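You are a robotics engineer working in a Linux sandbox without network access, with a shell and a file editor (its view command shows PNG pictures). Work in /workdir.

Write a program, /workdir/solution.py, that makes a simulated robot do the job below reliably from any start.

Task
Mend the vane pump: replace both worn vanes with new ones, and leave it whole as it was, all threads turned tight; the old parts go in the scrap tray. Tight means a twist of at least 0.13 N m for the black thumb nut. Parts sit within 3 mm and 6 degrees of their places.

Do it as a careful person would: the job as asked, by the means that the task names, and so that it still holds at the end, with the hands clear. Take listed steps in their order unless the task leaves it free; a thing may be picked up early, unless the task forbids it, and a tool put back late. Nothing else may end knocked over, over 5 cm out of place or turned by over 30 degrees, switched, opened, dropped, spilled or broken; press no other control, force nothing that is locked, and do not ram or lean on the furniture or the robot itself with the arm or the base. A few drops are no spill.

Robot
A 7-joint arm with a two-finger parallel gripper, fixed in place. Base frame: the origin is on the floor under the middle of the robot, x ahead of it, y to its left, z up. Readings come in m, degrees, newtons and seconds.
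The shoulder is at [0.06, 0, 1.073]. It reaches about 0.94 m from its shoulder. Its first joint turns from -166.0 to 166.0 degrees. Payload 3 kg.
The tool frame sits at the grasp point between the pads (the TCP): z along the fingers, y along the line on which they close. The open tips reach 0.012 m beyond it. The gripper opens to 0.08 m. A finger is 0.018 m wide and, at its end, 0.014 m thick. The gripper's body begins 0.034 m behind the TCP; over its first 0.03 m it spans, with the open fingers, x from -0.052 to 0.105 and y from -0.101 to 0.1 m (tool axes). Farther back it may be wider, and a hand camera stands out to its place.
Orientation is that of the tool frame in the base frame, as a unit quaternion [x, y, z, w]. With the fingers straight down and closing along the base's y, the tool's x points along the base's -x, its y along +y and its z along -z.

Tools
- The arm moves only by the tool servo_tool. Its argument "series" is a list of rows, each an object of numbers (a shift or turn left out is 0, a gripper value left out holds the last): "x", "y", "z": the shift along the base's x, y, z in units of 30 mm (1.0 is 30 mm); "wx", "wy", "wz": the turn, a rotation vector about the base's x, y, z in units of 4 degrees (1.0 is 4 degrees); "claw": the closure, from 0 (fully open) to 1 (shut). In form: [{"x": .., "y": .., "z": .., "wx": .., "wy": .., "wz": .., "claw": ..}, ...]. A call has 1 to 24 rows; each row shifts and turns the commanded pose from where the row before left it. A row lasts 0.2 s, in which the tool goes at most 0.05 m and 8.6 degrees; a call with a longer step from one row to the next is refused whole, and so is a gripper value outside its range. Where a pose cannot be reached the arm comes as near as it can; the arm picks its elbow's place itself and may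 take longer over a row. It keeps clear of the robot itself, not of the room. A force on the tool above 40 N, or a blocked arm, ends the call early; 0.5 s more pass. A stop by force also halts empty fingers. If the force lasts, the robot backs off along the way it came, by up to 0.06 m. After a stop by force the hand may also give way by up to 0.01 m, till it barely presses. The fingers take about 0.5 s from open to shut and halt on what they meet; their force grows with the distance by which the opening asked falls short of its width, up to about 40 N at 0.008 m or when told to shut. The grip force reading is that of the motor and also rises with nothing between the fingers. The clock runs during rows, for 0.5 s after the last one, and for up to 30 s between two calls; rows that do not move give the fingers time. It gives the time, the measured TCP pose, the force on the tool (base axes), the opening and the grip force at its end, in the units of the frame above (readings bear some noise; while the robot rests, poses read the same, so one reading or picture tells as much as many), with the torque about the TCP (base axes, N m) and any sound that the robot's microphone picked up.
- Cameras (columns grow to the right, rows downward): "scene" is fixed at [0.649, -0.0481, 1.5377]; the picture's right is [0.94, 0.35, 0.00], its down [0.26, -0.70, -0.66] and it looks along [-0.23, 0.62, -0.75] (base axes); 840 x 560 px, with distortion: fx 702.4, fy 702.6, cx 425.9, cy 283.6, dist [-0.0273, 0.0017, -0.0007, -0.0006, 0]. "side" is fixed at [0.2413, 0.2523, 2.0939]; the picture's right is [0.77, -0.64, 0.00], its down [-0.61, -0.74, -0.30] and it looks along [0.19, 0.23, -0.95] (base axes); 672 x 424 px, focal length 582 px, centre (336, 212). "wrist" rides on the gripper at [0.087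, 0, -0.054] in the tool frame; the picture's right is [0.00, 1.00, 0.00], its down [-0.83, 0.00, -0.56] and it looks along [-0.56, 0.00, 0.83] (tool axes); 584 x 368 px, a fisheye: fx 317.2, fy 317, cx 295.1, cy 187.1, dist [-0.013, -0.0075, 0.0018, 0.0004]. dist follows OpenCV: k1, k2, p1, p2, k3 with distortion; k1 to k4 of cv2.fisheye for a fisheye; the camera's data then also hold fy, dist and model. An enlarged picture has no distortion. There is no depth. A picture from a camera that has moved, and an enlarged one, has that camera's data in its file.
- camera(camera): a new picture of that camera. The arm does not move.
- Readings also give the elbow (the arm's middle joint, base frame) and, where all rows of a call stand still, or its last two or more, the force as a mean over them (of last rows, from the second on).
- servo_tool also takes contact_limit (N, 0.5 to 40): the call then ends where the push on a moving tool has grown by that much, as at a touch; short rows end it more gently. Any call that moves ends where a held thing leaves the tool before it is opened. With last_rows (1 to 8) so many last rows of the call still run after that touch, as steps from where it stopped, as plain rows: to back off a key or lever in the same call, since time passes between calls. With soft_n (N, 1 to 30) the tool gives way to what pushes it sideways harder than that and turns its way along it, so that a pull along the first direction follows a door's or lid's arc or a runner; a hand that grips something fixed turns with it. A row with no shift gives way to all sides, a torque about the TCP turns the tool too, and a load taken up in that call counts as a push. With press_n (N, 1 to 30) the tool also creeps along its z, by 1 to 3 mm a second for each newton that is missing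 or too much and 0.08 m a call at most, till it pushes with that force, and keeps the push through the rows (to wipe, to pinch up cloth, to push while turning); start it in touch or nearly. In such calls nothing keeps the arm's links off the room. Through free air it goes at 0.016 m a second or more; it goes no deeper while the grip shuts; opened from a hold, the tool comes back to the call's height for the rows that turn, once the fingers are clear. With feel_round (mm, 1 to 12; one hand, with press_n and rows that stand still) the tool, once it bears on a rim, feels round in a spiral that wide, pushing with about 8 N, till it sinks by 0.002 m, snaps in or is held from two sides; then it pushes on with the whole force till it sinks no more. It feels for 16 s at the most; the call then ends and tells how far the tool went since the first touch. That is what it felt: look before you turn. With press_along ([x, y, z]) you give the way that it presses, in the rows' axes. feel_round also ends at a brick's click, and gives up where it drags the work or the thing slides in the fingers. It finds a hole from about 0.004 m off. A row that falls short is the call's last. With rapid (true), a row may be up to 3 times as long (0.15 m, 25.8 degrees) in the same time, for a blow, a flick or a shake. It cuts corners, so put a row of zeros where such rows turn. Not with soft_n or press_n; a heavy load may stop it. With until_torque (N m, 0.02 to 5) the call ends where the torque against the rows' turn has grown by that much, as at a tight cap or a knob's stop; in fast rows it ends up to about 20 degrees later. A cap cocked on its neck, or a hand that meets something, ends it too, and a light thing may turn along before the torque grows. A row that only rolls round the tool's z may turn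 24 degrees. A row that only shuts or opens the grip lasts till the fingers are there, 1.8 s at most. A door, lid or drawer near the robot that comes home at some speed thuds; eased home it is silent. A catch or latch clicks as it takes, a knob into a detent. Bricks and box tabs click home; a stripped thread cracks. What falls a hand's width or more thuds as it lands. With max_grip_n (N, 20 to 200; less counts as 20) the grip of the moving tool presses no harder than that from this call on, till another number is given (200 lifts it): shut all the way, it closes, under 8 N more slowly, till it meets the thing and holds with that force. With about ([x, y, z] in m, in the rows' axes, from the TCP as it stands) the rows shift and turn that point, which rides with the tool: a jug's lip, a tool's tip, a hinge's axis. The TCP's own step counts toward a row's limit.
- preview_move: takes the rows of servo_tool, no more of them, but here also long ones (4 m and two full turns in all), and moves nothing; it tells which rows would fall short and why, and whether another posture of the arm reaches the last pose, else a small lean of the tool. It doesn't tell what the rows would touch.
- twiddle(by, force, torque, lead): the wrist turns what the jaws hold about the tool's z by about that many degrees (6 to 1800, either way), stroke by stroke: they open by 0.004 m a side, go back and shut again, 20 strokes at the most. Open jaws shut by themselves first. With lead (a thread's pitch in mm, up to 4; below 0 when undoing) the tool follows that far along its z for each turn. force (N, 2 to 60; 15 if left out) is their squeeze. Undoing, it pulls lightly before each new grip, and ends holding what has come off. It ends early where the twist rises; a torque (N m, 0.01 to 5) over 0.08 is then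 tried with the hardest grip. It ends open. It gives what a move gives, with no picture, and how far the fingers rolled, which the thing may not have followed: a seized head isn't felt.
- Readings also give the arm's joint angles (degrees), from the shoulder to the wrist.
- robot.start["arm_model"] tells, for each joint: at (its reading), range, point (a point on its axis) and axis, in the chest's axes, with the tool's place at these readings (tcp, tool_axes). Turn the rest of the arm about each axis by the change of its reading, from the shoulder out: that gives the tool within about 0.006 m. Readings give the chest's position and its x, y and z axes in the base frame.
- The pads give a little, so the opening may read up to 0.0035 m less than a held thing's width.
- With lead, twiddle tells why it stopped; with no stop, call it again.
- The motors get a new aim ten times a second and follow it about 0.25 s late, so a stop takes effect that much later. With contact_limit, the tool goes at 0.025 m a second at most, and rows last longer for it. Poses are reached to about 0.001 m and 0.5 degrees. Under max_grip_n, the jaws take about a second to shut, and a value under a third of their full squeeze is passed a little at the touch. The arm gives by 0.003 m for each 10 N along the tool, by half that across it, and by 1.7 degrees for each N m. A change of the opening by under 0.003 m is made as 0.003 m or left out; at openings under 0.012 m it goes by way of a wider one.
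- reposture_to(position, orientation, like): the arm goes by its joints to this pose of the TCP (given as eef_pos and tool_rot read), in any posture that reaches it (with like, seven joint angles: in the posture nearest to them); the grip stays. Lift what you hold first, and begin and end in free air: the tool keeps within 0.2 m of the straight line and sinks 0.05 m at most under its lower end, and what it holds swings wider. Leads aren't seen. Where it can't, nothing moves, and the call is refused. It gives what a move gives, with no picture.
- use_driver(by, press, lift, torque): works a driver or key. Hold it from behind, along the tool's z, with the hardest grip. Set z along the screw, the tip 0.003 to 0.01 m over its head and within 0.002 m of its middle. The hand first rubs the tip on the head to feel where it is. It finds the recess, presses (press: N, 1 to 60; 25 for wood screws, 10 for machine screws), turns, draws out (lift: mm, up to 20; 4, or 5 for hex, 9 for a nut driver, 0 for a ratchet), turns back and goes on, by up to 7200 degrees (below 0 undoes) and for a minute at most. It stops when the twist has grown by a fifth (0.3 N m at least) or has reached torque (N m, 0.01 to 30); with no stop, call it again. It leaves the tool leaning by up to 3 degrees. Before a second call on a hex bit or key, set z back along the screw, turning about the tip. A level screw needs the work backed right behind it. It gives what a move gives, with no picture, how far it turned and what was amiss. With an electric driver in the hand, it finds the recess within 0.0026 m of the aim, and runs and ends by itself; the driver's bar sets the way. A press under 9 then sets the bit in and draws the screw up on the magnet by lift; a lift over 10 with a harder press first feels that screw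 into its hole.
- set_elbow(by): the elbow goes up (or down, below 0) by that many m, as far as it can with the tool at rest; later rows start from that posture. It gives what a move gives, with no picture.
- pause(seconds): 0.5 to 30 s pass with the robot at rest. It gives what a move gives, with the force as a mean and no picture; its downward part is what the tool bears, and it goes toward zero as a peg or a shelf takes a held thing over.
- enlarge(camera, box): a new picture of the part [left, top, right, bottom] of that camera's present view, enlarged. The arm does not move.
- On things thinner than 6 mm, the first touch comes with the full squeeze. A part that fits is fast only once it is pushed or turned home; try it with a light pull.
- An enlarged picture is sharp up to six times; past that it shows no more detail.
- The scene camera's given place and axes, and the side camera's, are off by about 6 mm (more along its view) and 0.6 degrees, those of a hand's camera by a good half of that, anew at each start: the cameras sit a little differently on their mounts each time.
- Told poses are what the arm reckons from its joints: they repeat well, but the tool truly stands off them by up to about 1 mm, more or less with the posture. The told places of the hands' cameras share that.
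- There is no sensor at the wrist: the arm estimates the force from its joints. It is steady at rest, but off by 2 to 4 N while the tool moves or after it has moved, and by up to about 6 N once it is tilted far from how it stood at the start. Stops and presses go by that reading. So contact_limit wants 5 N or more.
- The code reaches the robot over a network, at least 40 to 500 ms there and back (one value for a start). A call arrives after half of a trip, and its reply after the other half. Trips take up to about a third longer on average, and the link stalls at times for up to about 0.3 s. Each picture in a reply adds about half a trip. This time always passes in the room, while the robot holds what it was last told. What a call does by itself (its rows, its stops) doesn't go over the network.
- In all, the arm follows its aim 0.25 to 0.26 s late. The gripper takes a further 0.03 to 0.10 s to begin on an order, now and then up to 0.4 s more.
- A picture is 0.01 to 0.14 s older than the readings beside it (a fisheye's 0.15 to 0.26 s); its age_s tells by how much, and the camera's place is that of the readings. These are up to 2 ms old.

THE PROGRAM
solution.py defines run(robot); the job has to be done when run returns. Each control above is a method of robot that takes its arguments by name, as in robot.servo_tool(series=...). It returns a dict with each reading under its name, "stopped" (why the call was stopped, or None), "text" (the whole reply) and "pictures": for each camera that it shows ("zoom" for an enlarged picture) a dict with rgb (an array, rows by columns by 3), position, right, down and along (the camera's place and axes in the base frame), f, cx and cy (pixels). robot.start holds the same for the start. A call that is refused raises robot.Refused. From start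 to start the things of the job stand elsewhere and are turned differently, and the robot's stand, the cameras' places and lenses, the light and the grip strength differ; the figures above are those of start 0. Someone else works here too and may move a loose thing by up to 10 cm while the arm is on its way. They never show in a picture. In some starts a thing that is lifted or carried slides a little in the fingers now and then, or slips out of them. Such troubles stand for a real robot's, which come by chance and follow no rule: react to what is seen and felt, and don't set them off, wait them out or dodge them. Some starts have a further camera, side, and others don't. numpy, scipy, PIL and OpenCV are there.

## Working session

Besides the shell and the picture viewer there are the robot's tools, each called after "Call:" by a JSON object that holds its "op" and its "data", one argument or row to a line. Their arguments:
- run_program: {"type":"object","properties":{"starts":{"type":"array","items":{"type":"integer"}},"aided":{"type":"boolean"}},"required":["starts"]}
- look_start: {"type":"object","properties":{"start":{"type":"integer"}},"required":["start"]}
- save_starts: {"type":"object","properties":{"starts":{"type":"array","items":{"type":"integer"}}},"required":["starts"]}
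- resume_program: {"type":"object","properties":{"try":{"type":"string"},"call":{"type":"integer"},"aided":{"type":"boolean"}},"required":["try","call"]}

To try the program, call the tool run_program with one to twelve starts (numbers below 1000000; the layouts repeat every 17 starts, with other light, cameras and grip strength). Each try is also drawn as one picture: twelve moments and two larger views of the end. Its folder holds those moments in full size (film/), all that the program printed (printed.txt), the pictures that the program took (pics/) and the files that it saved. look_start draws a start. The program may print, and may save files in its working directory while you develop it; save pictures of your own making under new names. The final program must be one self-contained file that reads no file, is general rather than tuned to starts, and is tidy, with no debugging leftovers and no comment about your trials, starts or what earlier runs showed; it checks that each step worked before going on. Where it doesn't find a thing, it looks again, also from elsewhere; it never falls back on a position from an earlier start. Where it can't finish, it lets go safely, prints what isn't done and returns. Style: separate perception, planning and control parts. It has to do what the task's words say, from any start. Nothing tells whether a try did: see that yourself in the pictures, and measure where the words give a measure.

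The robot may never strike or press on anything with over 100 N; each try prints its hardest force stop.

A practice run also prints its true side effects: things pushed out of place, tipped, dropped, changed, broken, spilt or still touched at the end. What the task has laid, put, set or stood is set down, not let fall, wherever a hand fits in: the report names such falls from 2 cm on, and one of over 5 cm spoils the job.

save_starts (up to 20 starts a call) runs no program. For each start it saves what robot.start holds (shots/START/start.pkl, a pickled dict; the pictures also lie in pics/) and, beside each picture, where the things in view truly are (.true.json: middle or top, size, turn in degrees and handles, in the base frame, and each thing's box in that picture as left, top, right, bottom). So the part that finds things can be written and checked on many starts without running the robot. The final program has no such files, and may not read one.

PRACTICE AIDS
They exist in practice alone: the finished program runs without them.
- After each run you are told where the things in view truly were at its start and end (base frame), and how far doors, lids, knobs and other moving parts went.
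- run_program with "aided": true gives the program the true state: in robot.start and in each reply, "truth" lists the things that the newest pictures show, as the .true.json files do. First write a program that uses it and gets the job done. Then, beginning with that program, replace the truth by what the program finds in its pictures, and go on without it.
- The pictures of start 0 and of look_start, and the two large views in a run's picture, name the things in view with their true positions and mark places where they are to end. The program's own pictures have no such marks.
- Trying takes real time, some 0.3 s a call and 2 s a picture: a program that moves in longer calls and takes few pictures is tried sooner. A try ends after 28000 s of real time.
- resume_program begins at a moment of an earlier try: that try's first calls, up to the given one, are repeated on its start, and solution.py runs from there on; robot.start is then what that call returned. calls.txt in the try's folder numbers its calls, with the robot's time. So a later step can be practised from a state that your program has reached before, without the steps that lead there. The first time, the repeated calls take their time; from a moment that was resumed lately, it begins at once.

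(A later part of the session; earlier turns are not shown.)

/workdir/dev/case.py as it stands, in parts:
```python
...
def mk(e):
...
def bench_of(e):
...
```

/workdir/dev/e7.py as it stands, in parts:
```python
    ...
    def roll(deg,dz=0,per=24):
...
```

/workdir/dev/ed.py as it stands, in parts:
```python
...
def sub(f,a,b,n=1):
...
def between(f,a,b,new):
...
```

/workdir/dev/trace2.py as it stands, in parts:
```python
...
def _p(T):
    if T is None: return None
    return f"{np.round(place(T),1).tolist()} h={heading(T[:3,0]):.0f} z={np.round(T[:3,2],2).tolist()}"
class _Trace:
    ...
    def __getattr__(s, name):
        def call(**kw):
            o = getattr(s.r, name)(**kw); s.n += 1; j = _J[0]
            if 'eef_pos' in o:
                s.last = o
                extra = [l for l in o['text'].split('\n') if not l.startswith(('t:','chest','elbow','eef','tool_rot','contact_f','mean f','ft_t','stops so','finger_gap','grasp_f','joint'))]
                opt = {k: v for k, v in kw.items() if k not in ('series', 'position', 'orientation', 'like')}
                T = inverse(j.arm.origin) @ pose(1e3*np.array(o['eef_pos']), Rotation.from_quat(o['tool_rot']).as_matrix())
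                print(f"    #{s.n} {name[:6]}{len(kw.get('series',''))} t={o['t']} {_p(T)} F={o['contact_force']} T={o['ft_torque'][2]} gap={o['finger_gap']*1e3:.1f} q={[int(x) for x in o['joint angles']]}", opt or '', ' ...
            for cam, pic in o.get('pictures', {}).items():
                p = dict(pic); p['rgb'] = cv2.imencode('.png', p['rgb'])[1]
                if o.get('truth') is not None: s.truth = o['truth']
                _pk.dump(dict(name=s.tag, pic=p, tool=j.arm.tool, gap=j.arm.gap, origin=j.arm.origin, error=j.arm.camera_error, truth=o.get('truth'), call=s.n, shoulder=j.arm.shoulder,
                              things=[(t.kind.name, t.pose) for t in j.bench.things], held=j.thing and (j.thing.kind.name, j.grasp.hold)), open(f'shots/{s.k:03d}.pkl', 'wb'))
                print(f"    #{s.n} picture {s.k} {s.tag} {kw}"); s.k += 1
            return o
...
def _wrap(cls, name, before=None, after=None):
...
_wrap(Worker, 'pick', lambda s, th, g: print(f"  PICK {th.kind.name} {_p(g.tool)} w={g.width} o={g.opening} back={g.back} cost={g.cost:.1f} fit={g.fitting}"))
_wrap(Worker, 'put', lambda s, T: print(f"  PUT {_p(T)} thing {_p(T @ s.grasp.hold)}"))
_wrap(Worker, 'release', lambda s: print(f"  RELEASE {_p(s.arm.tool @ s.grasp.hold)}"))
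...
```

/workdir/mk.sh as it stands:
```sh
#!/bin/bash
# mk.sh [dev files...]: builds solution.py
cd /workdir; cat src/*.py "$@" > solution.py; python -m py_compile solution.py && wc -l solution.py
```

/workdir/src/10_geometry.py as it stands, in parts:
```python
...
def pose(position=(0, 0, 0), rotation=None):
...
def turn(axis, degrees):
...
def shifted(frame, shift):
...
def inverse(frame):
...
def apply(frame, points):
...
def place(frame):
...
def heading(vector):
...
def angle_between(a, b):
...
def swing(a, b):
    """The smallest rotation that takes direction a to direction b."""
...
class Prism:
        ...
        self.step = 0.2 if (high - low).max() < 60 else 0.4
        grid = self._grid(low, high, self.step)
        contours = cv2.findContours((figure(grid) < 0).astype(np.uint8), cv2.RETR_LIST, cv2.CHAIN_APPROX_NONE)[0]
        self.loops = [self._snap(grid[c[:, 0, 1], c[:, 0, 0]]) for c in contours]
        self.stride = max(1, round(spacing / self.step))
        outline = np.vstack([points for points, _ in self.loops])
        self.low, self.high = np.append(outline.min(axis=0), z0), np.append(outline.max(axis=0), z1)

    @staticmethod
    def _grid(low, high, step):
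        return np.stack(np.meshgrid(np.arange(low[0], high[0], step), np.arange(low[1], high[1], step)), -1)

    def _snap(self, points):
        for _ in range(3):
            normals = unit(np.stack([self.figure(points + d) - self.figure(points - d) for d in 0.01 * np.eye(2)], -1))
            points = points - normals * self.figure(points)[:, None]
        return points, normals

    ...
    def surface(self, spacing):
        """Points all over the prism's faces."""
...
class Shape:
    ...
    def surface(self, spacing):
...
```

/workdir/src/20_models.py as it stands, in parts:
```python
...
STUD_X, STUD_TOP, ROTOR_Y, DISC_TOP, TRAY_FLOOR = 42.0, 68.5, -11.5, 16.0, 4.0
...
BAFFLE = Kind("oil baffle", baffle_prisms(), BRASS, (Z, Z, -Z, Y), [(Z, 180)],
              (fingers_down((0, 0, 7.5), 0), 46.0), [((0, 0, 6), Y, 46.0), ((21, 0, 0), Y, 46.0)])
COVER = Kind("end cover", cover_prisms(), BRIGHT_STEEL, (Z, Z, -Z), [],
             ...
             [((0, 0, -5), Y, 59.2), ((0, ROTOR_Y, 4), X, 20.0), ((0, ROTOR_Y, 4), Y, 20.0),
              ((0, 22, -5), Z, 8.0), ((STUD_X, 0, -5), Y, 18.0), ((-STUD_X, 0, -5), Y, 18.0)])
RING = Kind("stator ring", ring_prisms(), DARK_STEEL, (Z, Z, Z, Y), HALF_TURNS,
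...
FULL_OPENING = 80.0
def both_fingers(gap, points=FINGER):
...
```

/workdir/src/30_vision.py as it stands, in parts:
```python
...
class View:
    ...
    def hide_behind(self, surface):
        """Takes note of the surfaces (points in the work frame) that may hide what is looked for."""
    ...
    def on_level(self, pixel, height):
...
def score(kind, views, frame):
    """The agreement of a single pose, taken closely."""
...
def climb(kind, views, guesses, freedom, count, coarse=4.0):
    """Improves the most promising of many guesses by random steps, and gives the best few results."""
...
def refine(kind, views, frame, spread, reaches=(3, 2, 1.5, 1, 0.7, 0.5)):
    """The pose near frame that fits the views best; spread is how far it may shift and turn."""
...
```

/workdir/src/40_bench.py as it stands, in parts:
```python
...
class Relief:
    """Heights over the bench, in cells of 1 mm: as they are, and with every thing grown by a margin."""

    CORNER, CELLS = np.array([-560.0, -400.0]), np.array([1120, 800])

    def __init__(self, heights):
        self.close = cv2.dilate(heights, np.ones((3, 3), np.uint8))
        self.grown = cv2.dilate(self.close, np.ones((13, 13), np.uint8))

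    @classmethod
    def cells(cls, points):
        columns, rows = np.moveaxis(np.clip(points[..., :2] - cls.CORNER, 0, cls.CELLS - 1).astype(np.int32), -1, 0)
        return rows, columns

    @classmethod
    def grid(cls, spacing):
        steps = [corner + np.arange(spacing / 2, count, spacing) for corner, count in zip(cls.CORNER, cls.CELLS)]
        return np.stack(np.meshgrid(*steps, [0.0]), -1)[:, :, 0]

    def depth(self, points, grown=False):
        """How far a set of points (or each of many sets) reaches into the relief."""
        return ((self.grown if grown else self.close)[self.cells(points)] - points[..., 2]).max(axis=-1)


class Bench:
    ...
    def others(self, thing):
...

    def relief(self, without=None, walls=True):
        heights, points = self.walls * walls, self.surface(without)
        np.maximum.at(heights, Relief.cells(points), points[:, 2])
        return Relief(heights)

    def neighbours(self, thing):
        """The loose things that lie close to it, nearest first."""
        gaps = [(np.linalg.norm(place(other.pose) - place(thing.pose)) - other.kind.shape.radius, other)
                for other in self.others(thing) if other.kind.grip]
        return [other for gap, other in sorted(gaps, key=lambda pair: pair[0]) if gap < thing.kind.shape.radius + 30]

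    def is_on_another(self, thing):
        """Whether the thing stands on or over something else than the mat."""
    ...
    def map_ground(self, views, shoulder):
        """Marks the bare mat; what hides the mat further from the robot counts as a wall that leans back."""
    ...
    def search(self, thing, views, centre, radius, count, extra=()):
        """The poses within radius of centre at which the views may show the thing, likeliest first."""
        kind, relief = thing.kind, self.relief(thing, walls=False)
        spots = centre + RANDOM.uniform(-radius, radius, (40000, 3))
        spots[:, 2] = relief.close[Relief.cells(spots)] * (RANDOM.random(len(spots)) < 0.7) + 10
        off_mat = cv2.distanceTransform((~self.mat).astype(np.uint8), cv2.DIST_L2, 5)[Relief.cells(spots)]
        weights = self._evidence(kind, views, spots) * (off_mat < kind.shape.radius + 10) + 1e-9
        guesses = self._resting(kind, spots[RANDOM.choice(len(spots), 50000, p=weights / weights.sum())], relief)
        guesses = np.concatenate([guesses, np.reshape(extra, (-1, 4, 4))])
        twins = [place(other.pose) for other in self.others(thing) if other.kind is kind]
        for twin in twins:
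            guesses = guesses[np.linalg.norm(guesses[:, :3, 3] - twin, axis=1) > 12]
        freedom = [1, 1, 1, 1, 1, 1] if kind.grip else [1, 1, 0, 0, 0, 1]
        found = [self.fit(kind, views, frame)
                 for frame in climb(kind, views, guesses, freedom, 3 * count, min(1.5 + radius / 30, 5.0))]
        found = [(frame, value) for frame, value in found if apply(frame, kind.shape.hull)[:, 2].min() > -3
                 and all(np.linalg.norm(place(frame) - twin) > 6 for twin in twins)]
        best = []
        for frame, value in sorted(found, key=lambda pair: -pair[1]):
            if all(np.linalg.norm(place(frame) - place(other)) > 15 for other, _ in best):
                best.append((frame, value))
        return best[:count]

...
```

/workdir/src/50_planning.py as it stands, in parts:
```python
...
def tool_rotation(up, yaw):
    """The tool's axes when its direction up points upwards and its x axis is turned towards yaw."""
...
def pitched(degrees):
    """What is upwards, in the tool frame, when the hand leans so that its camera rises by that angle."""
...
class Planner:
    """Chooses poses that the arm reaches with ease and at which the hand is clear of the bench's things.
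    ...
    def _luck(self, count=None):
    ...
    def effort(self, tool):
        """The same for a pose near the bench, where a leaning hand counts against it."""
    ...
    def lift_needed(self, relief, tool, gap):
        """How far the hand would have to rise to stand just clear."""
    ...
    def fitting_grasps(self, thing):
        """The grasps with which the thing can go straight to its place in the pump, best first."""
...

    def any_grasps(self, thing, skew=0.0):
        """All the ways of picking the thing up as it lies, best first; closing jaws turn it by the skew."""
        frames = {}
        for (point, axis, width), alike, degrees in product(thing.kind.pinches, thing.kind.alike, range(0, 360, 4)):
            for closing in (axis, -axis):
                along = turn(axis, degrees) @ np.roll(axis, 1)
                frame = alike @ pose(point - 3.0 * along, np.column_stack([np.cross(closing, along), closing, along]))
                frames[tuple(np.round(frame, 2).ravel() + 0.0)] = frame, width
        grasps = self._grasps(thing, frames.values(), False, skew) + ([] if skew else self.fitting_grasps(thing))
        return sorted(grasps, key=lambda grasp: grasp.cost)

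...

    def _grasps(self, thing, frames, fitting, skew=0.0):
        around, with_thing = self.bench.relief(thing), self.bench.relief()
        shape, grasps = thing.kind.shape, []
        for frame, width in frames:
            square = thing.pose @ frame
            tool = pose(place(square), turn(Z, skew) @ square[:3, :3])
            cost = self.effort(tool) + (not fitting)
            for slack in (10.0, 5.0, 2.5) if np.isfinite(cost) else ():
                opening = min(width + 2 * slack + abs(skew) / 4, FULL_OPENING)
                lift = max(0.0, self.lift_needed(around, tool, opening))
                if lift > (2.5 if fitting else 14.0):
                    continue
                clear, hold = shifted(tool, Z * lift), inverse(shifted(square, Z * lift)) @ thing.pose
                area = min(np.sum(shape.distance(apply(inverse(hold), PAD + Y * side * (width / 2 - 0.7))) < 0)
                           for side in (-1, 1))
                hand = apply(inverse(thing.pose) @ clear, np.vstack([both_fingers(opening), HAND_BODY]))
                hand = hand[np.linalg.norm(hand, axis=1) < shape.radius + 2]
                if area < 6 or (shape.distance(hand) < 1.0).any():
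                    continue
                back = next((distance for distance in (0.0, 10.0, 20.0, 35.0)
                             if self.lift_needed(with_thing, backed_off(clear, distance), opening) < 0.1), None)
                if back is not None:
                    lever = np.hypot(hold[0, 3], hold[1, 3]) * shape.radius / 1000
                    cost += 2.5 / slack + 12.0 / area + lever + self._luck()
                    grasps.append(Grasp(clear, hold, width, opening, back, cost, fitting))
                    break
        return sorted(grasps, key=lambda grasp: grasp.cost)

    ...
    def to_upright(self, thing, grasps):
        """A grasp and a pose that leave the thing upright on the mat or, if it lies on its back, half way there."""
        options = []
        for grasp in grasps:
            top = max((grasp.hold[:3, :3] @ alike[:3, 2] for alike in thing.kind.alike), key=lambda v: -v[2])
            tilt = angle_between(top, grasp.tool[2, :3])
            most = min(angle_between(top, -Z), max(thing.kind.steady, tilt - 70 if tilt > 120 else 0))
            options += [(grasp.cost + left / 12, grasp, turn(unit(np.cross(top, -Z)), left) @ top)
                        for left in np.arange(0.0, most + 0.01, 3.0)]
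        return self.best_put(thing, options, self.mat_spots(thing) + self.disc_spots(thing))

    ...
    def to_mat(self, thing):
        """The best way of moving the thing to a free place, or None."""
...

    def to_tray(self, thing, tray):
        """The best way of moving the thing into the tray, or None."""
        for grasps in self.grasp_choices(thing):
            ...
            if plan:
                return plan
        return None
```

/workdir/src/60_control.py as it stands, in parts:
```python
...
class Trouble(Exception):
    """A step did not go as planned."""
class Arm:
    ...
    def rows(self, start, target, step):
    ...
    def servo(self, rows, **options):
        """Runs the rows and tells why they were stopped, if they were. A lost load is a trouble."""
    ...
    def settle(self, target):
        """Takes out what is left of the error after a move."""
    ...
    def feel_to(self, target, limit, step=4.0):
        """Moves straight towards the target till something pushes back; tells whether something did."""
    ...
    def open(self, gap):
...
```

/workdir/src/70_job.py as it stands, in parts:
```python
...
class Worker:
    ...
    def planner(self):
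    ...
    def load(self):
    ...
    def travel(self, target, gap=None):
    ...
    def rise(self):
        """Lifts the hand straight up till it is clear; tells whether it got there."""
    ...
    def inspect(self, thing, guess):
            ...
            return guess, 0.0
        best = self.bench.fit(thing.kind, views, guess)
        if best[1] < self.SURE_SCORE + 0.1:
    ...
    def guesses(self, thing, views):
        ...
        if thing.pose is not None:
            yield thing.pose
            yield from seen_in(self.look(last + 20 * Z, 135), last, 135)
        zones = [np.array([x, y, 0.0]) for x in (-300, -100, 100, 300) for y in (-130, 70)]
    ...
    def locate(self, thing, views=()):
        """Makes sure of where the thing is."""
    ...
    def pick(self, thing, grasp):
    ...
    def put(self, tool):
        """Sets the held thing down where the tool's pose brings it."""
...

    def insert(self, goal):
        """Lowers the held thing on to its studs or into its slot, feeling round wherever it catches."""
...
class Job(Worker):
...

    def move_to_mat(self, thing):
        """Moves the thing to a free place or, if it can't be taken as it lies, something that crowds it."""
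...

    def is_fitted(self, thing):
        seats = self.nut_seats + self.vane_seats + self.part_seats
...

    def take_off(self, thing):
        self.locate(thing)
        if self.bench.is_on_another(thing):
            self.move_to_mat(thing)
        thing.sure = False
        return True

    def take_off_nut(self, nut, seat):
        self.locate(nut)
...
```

```bash
cd /workdir && python - <<'E'
exec(open('dev/ed.py').read())
# ---- plausibility
between('B','        found = [self.fit(kind, views, frame)','        best = []','''        found = [self.fit(thing, views, frame)
                 for frame in climb(kind, views, guesses, freedom, 10, min(1.5 + radius / 30, 5.0))]
        found = [(frame, value) for frame, value in found
                 if all(np.linalg.norm(place(frame) - twin) > 9 for twin in twins)]
''')
between('B','    @staticmethod\n    def fit(kind, views, guess):',None,'''    def plausibility(self, thing, frame):
        """1 if the thing can rest like that, and less if it would reach into something or tip or fall."""
        shape = thing.kind.shape
        points = apply(frame, shape.skin[::1 + len(shape.skin) // 1500])
        gaps = points[:, 2]
        for other in self.others(thing):
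            if np.linalg.norm(place(other.pose) - place(frame)) < other.kind.shape.radius + shape.radius + 3:
                gaps = np.minimum(gaps, other.kind.shape.distance(apply(inverse(other.pose), points)))
        if gaps.min() > 2.5:
            return 0.7
        support = cv2.convexHull(points[gaps <= 2.5, :2].astype(np.float32))
        steady = cv2.pointPolygonTest(support, tuple(frame[:2, 3]), True) > -4
        return float(min(np.interp(gaps.min(), [-3.5, -2.0], [0.6, 1.0]), 1.0 if steady else 0.8))

    def fit(self, thing, views, guess):
        """The best pose near a guess, level if the views allow it, and its score."""
        kind = thing.kind
        free = refine(kind, views, guess, [3, 3, 3, 6, 6, 8]) if kind.grip else guess
        if kind.round:
            free = pose(place(free), turn(Z, heading(free[:3, 2])) @ turn(Y, angle_between(free[:3, 2], Z)))
        up = max((free[:3, :3] @ alike[:3, :3] @ up for alike in kind.alike for up in kind.ups), key=lambda v: v[2])
        level = refine(kind, views, pose(place(free), swing(up, Z) @ free[:3, :3]), [3, 3, 2, 0.01, 0.01, 6])
        if kind.round and abs(level[2, 2]) > 0.9:
            level = pose(place(level), swing(Z, Z * np.sign(level[2, 2])))
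        free_score, level_score = score(kind, views, free), score(kind, views, level)
        if angle_between(up, Z) > 7 or level_score < free_score - 0.04:
            return free, free_score * self.plausibility(thing, free)
        lowest = apply(level, kind.shape.hull)[:, 2].min()
        if -3.5 < lowest < 2.5:
            level = refine(kind, views, shifted(level, -lowest * Z), [2, 2, 0.01, 0.01, 0.01, 0.01], (1.5, 1, 0.7))
        return level, level_score * self.plausibility(thing, level)
''')
sub('J','best = self.bench.fit(thing.kind, views, guess)','best = self.bench.fit(thing, views, guess)')
sub('J','''            yield thing.pose
''','''            if self.bench.plausibility(thing, thing.pose) > 0.7:
                yield thing.pose
''')
# ---- no skewed grasps; the closing fingers are checked too
between('P','    def any_grasps(self','    def _grasps(self','''    def any_grasps(self, thing):
        """All the ways of picking the thing up as it lies, best first."""
        frames = {}
        for (point, axis, width), alike, degrees in product(thing.kind.pinches, thing.kind.alike, range(0, 360, 4)):
            for closing in (axis, -axis):
                along = turn(axis, degrees) @ np.roll(axis, 1)
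                frame = alike @ pose(point - 3.0 * along, np.column_stack([np.cross(closing, along), closing, along]))
                frames[tuple(np.round(frame, 2).ravel() + 0.0)] = frame, width
        grasps = self._grasps(thing, frames.values(), fitting=False) + self.fitting_grasps(thing)
        return sorted(grasps, key=lambda grasp: grasp.cost)

    def grasp_choices(self, thing):
        """Lists of grasps: the neat ones first, then all."""
        if abs(thing.pose[2, 2]) > 0.99:
            yield self.fitting_grasps(thing)
        yield self.any_grasps(thing)

''')
between('P','    def _grasps(self','                area = min(','''    def _grasps(self, thing, frames, fitting):
        around, with_thing = self.bench.relief(thing), self.bench.relief()
        shape, grasps = thing.kind.shape, []
        for frame, width in frames:
            tool = thing.pose @ frame
            cost = self.effort(tool) + (not fitting)
            for slack in (10.0, 5.0, 2.5) if np.isfinite(cost) else ():
                opening = min(width + 2 * slack, FULL_OPENING)
                gaps = (opening,) if fitting else (opening, width)
                lift = max(0.0, *(self.lift_needed(around, tool, gap) for gap in gaps))
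                if lift > (2.5 if fitting else 14.0):
                    continue
                clear = shifted(tool, Z * lift)
                hold = inverse(clear) @ thing.pose
''')
sub('P','''            most = min(angle_between(top, -Z), max(thing.kind.steady, tilt - 70 if tilt > 120 else 0))
''','''            most = min(angle_between(top, -Z), tilt - 70 if thing.kind.round and tilt > 120 else thing.kind.steady)
''')
sub('P','''        """A grasp and a pose that leave the thing upright on the mat or, if it lies on its back, half way there."""''',
 '''        """A grasp and a pose that leave the thing upright; a round thing on its head may be laid on its side."""''')
sub('M','''[((0, 0, 6), Y, 46.0), ((21, 0, 0), Y, 46.0)])''','''[((0, 0, 6), Y, 46.0), ((21, 0, 0), Y, 46.0)], 78.0)''')
sub('M','''((STUD_X, 0, -5), Y, 18.0), ((-STUD_X, 0, -5), Y, 18.0)])''','''((STUD_X, 0, -5), Y, 18.0), ((-STUD_X, 0, -5), Y, 18.0)], 78.0)''')
# ---- drag
sub('P','''    def to_tray(self, thing, tray):''','''    def to_open_ground(self, thing):
        """A pose in which the shut fingers rest on the thing, and a shift that draws it out; None if there is none."""
        around, shape, middle = self.bench.relief(thing), thing.kind.shape, place(thing.pose)
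        body = apply(thing.pose, shape.skin)
        alone, crowding = Relief.of(body), cv2.GaussianBlur(np.minimum(around.close, 25.0), (0, 0), 22)
        ways = []
        for degrees, distance in product(range(0, 360, 15), (18, 28, 40)):
            steps = np.arange(5.0, distance + 1, 2.5)[:, None] * turn(Z, degrees)[:, 0]
            moved = body[::9] + steps[:, None]
            blocked = np.mean(around.close[Relief.cells(moved)] > moved[..., 2] + 2.5, axis=1).max()
            ways.append((30 * blocked + crowding[Relief.cells(middle + steps[-1])] / 3 - distance / 60, steps))
        ways = sorted(((cost + self._luck(), steps) for cost, steps in ways), key=lambda way: way[0])[:15]
        presses = []
        for yaw, pitch, point in product(range(0, 360, 20), (0, 15, -15, 30, -30, 45),
                                         np.vstack([np.zeros(3), 0.65 * shape.spread_points[:8]])):
            rotation, spot = tool_rotation(pitched(pitch), yaw), apply(thing.pose, point)
            tool = pose(spot - rotation @ [-7.0 * np.sign(pitch), 0, 12], rotation)
            tool = shifted(tool, Z * alone.depth(apply(tool, both_fingers(0.0))))
            aside = np.linalg.norm((spot - middle)[:2]) / shape.radius
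            presses.append((self.effort(tool) + 2 * aside + self._luck(), tool))
        best, best_cost = None, np.inf
        for cost, tool in sorted(presses, key=lambda press: press[0]):
            if cost + ways[0][0] < best_cost and self.lift_needed(around, tool, 0.0) < -1.0:
                for way_cost, steps in ways:
                    if cost + way_cost < best_cost and all(self.lift_needed(around, shifted(tool, step), 0.0) < -1.0
                                                           for step in steps):
                        best, best_cost = (tool, steps[-1]), cost + way_cost
        return best

    def to_tray(self, thing, tray):''')
between('B','    def relief(self, without','    def neighbours','''    def relief(self, without=None, walls=True):
        return Relief.of(self.surface(without), self.walls * walls)

''')
sub('B','''    @classmethod
    def cells(cls, points):''','''    @classmethod
    def of(cls, points, ground=0.0):
        heights = np.zeros(cls.CELLS[::-1], np.float32) + ground
        np.maximum.at(heights, cls.cells(points), points[:, 2])
        return cls(heights)

    @classmethod
    def cells(cls, points):''')
sub('J','''    def insert(self, goal):''','''    def drag(self, thing, tool, shift):
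        """Presses the shut fingertips lightly on the thing and slides it along."""
        arm, hover = self.arm, self.hover(tool)
        self.travel(hover, 0.0)
        arm.settle(hover)
        thing.sure = False
        if arm.feel_to(shifted(tool, 7 * Z), 8):
            raise Trouble("something is in the way of the fingers")
        arm.feel_to(shifted(tool, -4 * Z), 6, 2.0)
        start = arm.tool
        pressed = shifted(start, -1.5 * Z)
        arm.servo(arm.rows(start, pressed, 2.0) + arm.rows(pressed, shifted(pressed, shift), 4.0), contact_limit=22)
        thing.pose = shifted(thing.pose, (place(arm.tool) - place(start)) * [1, 1, 0])
        self.rise()

    def insert(self, goal):''')
between('J','    def move_to_mat(self, thing):','    def is_fitted','''    def move_to_mat(self, thing, others_too=True):
        """Moves the thing to a free place. If it can't be taken as it lies, makes room around it."""
        plan = self.planner.to_mat(thing)
        if plan:
            self.pick(thing, plan[0])
            self.put(plan[1])
            return
        plan = self.planner.to_open_ground(thing)
        crowding = [other for other in self.bench.neighbours(thing) if others_too and not self.is_fitted(other)]
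        thing.sure = False
        if crowding and (not plan or self.variety > 1):
            crowding[0].sure = False
            self.locate(crowding[0])
            self.move_to_mat(crowding[0], False)
        elif plan:
            self.drag(thing, *plan)
        else:
            raise Trouble(f"the {thing.kind.name} cannot be taken as it lies")

''')
between('J','    def take_off(self, thing):','    def take_off_nut','''    def take_off(self, thing):
        self.locate(thing)
        if self.bench.is_on_another(thing):
            self.move_to_mat(thing)
        thing.sure = False
        return not self.bench.is_on_another(thing)

''')
sub('T',"_wrap(Worker, 'put',","_wrap(Worker, 'drag', lambda s, th, T, d: print(f\"  DRAG {th.kind.name} {_p(T)} by {np.round(d).tolist()}\"))\n_wrap(Worker, 'put',")
E
./mk.sh dev/trace2.py; awk 'length>120 {print FILENAME": "FNR": "length}' src/*
cat > dev/stuck.py <<'E'
# replays the stuck cases: perception and planning
import sys; A=sys.argv[1:]; sys.argv=['x']; __name__='x'
exec(open('/workdir/dev/case.py').read())
def P_(T): return f"{np.round(place(T),1).tolist()} h={heading(T[:3,0]):.0f} z={np.round(T[:3,2],2).tolist()}"
for a in A:
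    run,k=a.split(':'); k=int(k); L=load(run,'.',[k-1,k]); e=L[-1]; b=bench_of(e); name=e['name'].replace('inspect ','')
    sv=load(run,'survey')[-3:]; vs=[mk(x) for x in sv]; b0=bench_of(load(run,'.',[sv[-1]['k']+5])[0])
    for v in vs: v.hide_behind(np.vstack([b0.surface(),v.fingers]))
    b0.map_ground(vs,e['shoulder']); b.mat,b.walls=b0.mat,b0.walls
    views=[mk(x) for x in L]; c=np.mean([v.on_level(v.centre*0+v.size/2,15) for v in views],axis=0)
    th=min([t for t in b.things if t.kind.name==name],key=lambda t:np.linalg.norm(place(t.pose)-c)) if 1 else None
    for v in views: v.hide_behind(np.vstack([b.surface(th),v.fingers]))
    t=time.time(); best=b.fit(th,views,th.pose); found=b.search(th,views,place(th.pose),25,3,[th.pose,best[0]])
    print(a,name,'fit',P_(best[0]),round(best[1],2),'| search',[(P_(f),round(x,2)) for f,x in found],f'{time.time()-t:.1f}s')
    th.pose=max([best,*found],key=lambda p:p[1])[0]; pl=Planner(b,e['shoulder'])
    t=time.time(); plan=pl.to_mat(th); print('   to_mat',plan and (P_(plan[0].tool),plan[0].width,P_(plan[1])),f'{time.time()-t:.1f}s')
    t=time.time(); plan=pl.to_open_ground(th); print('   drag',plan and (P_(plan[0]),np.round(plan[1])),f'{time.time()-t:.1f}s')
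E
python dev/stuck.py 014_start39:20 014_start40:52 014_start47:56 014_start48:80 014_start50:32 014_start36:22 014_start48:60 014_start48:62 014_start40:44 2>&1 | cut -c1-330
```

```text
1907 solution.py
014_start39:20 oil baffle fit [91.2, -71.1, 12.7] h=90 z=[-0.25, -0.01, -0.97] 0.86 | search [('[91.1, -71.2, 12.4] h=90 z=[-0.23, 0.0, -0.97]', 0.86)] 3.9s
   to_mat None 0.5s
   drag ('[91.7, -74.8, 24.6] h=-80 z=[0.04, -0.25, -0.97]', array([ 35., -20.,   0.])) 0.6s
014_start40:52 new vane fit [-86.9, -0.9, 6.8] h=-51 z=[0.72, 0.67, 0.17] 0.78 | search [('[-86.5, -0.7, 5.1] h=-48 z=[0.72, 0.68, 0.16]', 0.91)] 2.9s
   to_mat None 0.8s
   drag ('[-86.5, -0.7, 21.9] h=0 z=[0.5, 0.0, -0.87]', array([-40.,   0.,   0.])) 0.6s
014_start47:56 worn vane fit [-54.2, 35.7, 14.1] h=28 z=[0.38, -0.86, 0.33] 0.71 | search [('[-54.2, 35.7, 14.1] h=28 z=[0.38, -0.86, 0.33]', 0.7), ('[-41.9, 53.0, 13.4] h=-91 z=[1.0, 0.0, 0.02]', 0.55)] 2.8s
   to_mat None 0.6s
   drag ('[-51.4, 33.3, 32.1] h=-40 z=[0.2, -0.17, -0.97]', array([-40.,   0.,   0.])) 0.5s
014_start48:80 new vane fit [18.5, 5.3, 18.6] h=65 z=[0.91, -0.42, 0.0] 0.82 | search [('[18.5, 5.3, 18.5] h=-115 z=[0.91, -0.42, 0.0]', 0.84)] 2.4s
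   to_mat None 0.7s
   drag ('[14.0, 17.3, 35.4] h=-120 z=[-0.35, -0.61, -0.71]', array([20., 35.,  0.])) 0.8s
014_start50:32 worn vane fit [-89.6, 15.5, 2.0] h=21 z=[0.36, -0.93, -0.0] 0.86 | search [('[-89.6, 15.5, 2.0] h=21 z=[0.36, -0.93, -0.0]', 0.86)] 2.8s
   to_mat None 0.7s
   drag None 0.8s
014_start36:22 end cover fit [62.9, -77.3, 6.8] h=-8 z=[0.04, 0.26, -0.96] 0.7 | search [('[62.6, -79.9, 16.4] h=-8 z=[-0.04, -0.27, 0.96]', 0.9)] 4.0s
   to_mat ('[61.0, -91.4, 29.9] h=-98 z=[-0.02, -0.18, -0.98]', 20.0, '[75.0, -162.6, 25.1] h=-90 z=[-0.0, -0.44, -0.9]') 1.2s
   drag ('[62.6, -79.9, 36.3] h=-120 z=[0.0, 0.0, -1.0]', array([ 10., -39.,   0.])) 0.6s
014_start48:60 new vane fit [14.8, -11.1, 30.6] h=1 z=[0.0, -0.0, 1.0] 0.76 | search [('[14.8, -11.2, 30.8] h=-179 z=[0.0, 0.0, 1.0]', 0.76), ('[6.2, -10.2, 43.1] h=-120 z=[-0.98, 0.08, -0.19]', 0.33)] 3.1s
   to_mat None 1.6s
   drag None 0.9s
014_start48:62 new vane fit [12.5, -11.2, 30.8] h=0 z=[-0.0, -0.0, 1.0] 0.8 | search [('[12.5, -11.2, 30.8] h=0 z=[-0.0, -0.0, 1.0]', 0.8)] 2.5s
   to_mat ('[23.7, -11.1, 43.6] h=0 z=[0.0, 0.0, -1.0]', 4.0, '[-123.8, 105.0, 27.3] h=0 z=[0.0, 0.0, -1.0]') 0.1s
   drag None 0.8s
014_start40:44 new vane fit [15.9, -11.6, 30.8] h=-0 z=[0.0, -0.0, 1.0] 0.7 | search [('[15.9, -11.6, 30.8] h=180 z=[-0.0, -0.0, 1.0]', 0.71)] 2.4s
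   to_mat None 1.3s
   drag ('[17.7, -10.3, 59.2] h=0 z=[-0.26, 0.0, -0.97]', array([ 20., -35.,   0.])) 0.9s
```

```bash
cd /workdir && ls -la . src dev && wc -l src/* && cat mk.sh
```

```text
.:
total 140
drwxr-xr-x 10 agent agent  4096 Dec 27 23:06 .
drwxr-xr-x 22 root  root   4096 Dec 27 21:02 ..
drwxr-xr-x  2 agent agent  4096 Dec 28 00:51 __pycache__
drwxr-xr-x  2 agent agent  4096 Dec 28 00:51 dev
-rwxr-xr-x  1 agent agent   155 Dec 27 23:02 mk.sh
drwxr-xr-x  2 agent agent  4096 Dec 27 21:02 pics
drwxr-xr-x 52 agent agent  4096 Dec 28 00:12 runs
drwxr-xr-x 19 agent agent  4096 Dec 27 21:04 shots
-rw-r--r--  1 agent agent 96030 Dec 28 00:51 solution.py
drwxr-xr-x  2 agent agent  4096 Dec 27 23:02 src
drwxr-xr-x  3 agent agent  4096 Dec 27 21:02 start0
drwxr-xr-x  2 agent agent  4096 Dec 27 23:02 tmp

dev:
total 168
drwxr-xr-x  2 agent agent 4096 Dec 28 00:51 .
drwxr-xr-x 10 agent agent 4096 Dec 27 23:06 ..
-rw-r--r--  1 agent agent 3101 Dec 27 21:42 arm0.py
-rw-r--r--  1 agent agent 3108 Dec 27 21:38 base.py
-rw-r--r--  1 agent agent 1665 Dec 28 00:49 brief.py
-rw-r--r--  1 agent agent 1202 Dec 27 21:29 cal0.py
-rw-r--r--  1 agent agent 1495 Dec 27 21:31 cal1.py
-rw-r--r--  1 agent agent 2196 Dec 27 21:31 cal2.py
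-rw-r--r--  1 agent agent 4860 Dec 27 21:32 cal3.py
-rw-r--r--  1 agent agent 2032 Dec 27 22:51 cal4.py
-rw-r--r--  1 agent agent  857 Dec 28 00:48 case.py
-rw-r--r--  1 agent agent  977 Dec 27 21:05 e1.py
-rw-r--r--  1 agent agent  961 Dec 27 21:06 e2.py
-rw-r--r--  1 agent agent 1678 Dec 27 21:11 e3.py
-rw-r--r--  1 agent agent 3104 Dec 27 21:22 e4.py
-rw-r--r--  1 agent agent 1462 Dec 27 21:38 e5.py
-rw-r--r--  1 agent agent 7142 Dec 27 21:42 e6.py
-rw-r--r--  1 agent agent 7625 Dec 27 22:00 e7.py
-rw-r--r--  1 agent agent  692 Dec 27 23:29 ed.py
-rw-r--r--  1 agent agent 1426 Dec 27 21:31 fitcore.py
-rw-r--r--  1 agent agent 1095 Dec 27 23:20 leaf.py
-rw-r--r--  1 agent agent  424 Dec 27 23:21 leaf2.py
-rw-r--r--  1 agent agent 1097 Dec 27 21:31 lib.py
-rw-r--r--  1 agent agent 1026 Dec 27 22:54 lib2.py
-rw-r--r--  1 agent agent 3672 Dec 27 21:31 measure.py
-rw-r--r--  1 agent agent  705 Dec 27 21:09 mont.py
-rw-r--r--  1 agent agent 1124 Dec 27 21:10 ortho0.py
-rw-r--r--  1 agent agent  722 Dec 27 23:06 plan0.py
-rw-r--r--  1 agent agent 2549 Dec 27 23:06 plan1.py
-rw-r--r--  1 agent agent 2048 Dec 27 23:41 plan2.py
-rw-r--r--  1 agent agent  630 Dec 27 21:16 pp.py
-rw-r--r--  1 agent agent  983 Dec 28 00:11 sab.py
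-rw-r--r--  1 agent agent 1316 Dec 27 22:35 shots.py
-rw-r--r--  1 agent agent  752 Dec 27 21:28 showlog.py
-rw-r--r--  1 agent agent 1502 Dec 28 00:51 stuck.py
-rw-r--r--  1 agent agent 2030 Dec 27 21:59 trace.py
-rw-r--r--  1 agent agent 4967 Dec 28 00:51 trace2.py
-rw-r--r--  1 agent agent  872 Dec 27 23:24 x1.py

src:
total 112
drwxr-xr-x  2 agent agent  4096 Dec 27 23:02 .
drwxr-xr-x 10 agent agent  4096 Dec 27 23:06 ..
-rw-r--r--  1 agent agent   322 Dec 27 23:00 00_head.py
-rw-r--r--  1 agent agent 10363 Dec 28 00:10 10_geometry.py
-rw-r--r--  1 agent agent  7009 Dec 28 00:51 20_models.py
-rw-r--r--  1 agent agent 13032 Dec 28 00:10 30_vision.py
-rw-r--r--  1 agent agent 10036 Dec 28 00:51 40_bench.py
-rw-r--r--  1 agent agent 19737 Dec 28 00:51 50_planning.py
-rw-r--r--  1 agent agent  6930 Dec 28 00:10 60_control.py
-rw-r--r--  1 agent agent 23634 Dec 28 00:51 70_job.py
   10 src/00_head.py
  252 src/10_geometry.py
  131 src/20_models.py
  232 src/30_vision.py
  183 src/40_bench.py
  348 src/50_planning.py
  150 src/60_control.py
  536 src/70_job.py
 1842 total
#!/bin/bash
# mk.sh [dev files...]: builds solution.py
cd /workdir; cat src/*.py "$@" > solution.py; python -m py_compile solution.py && wc -l solution.py
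```

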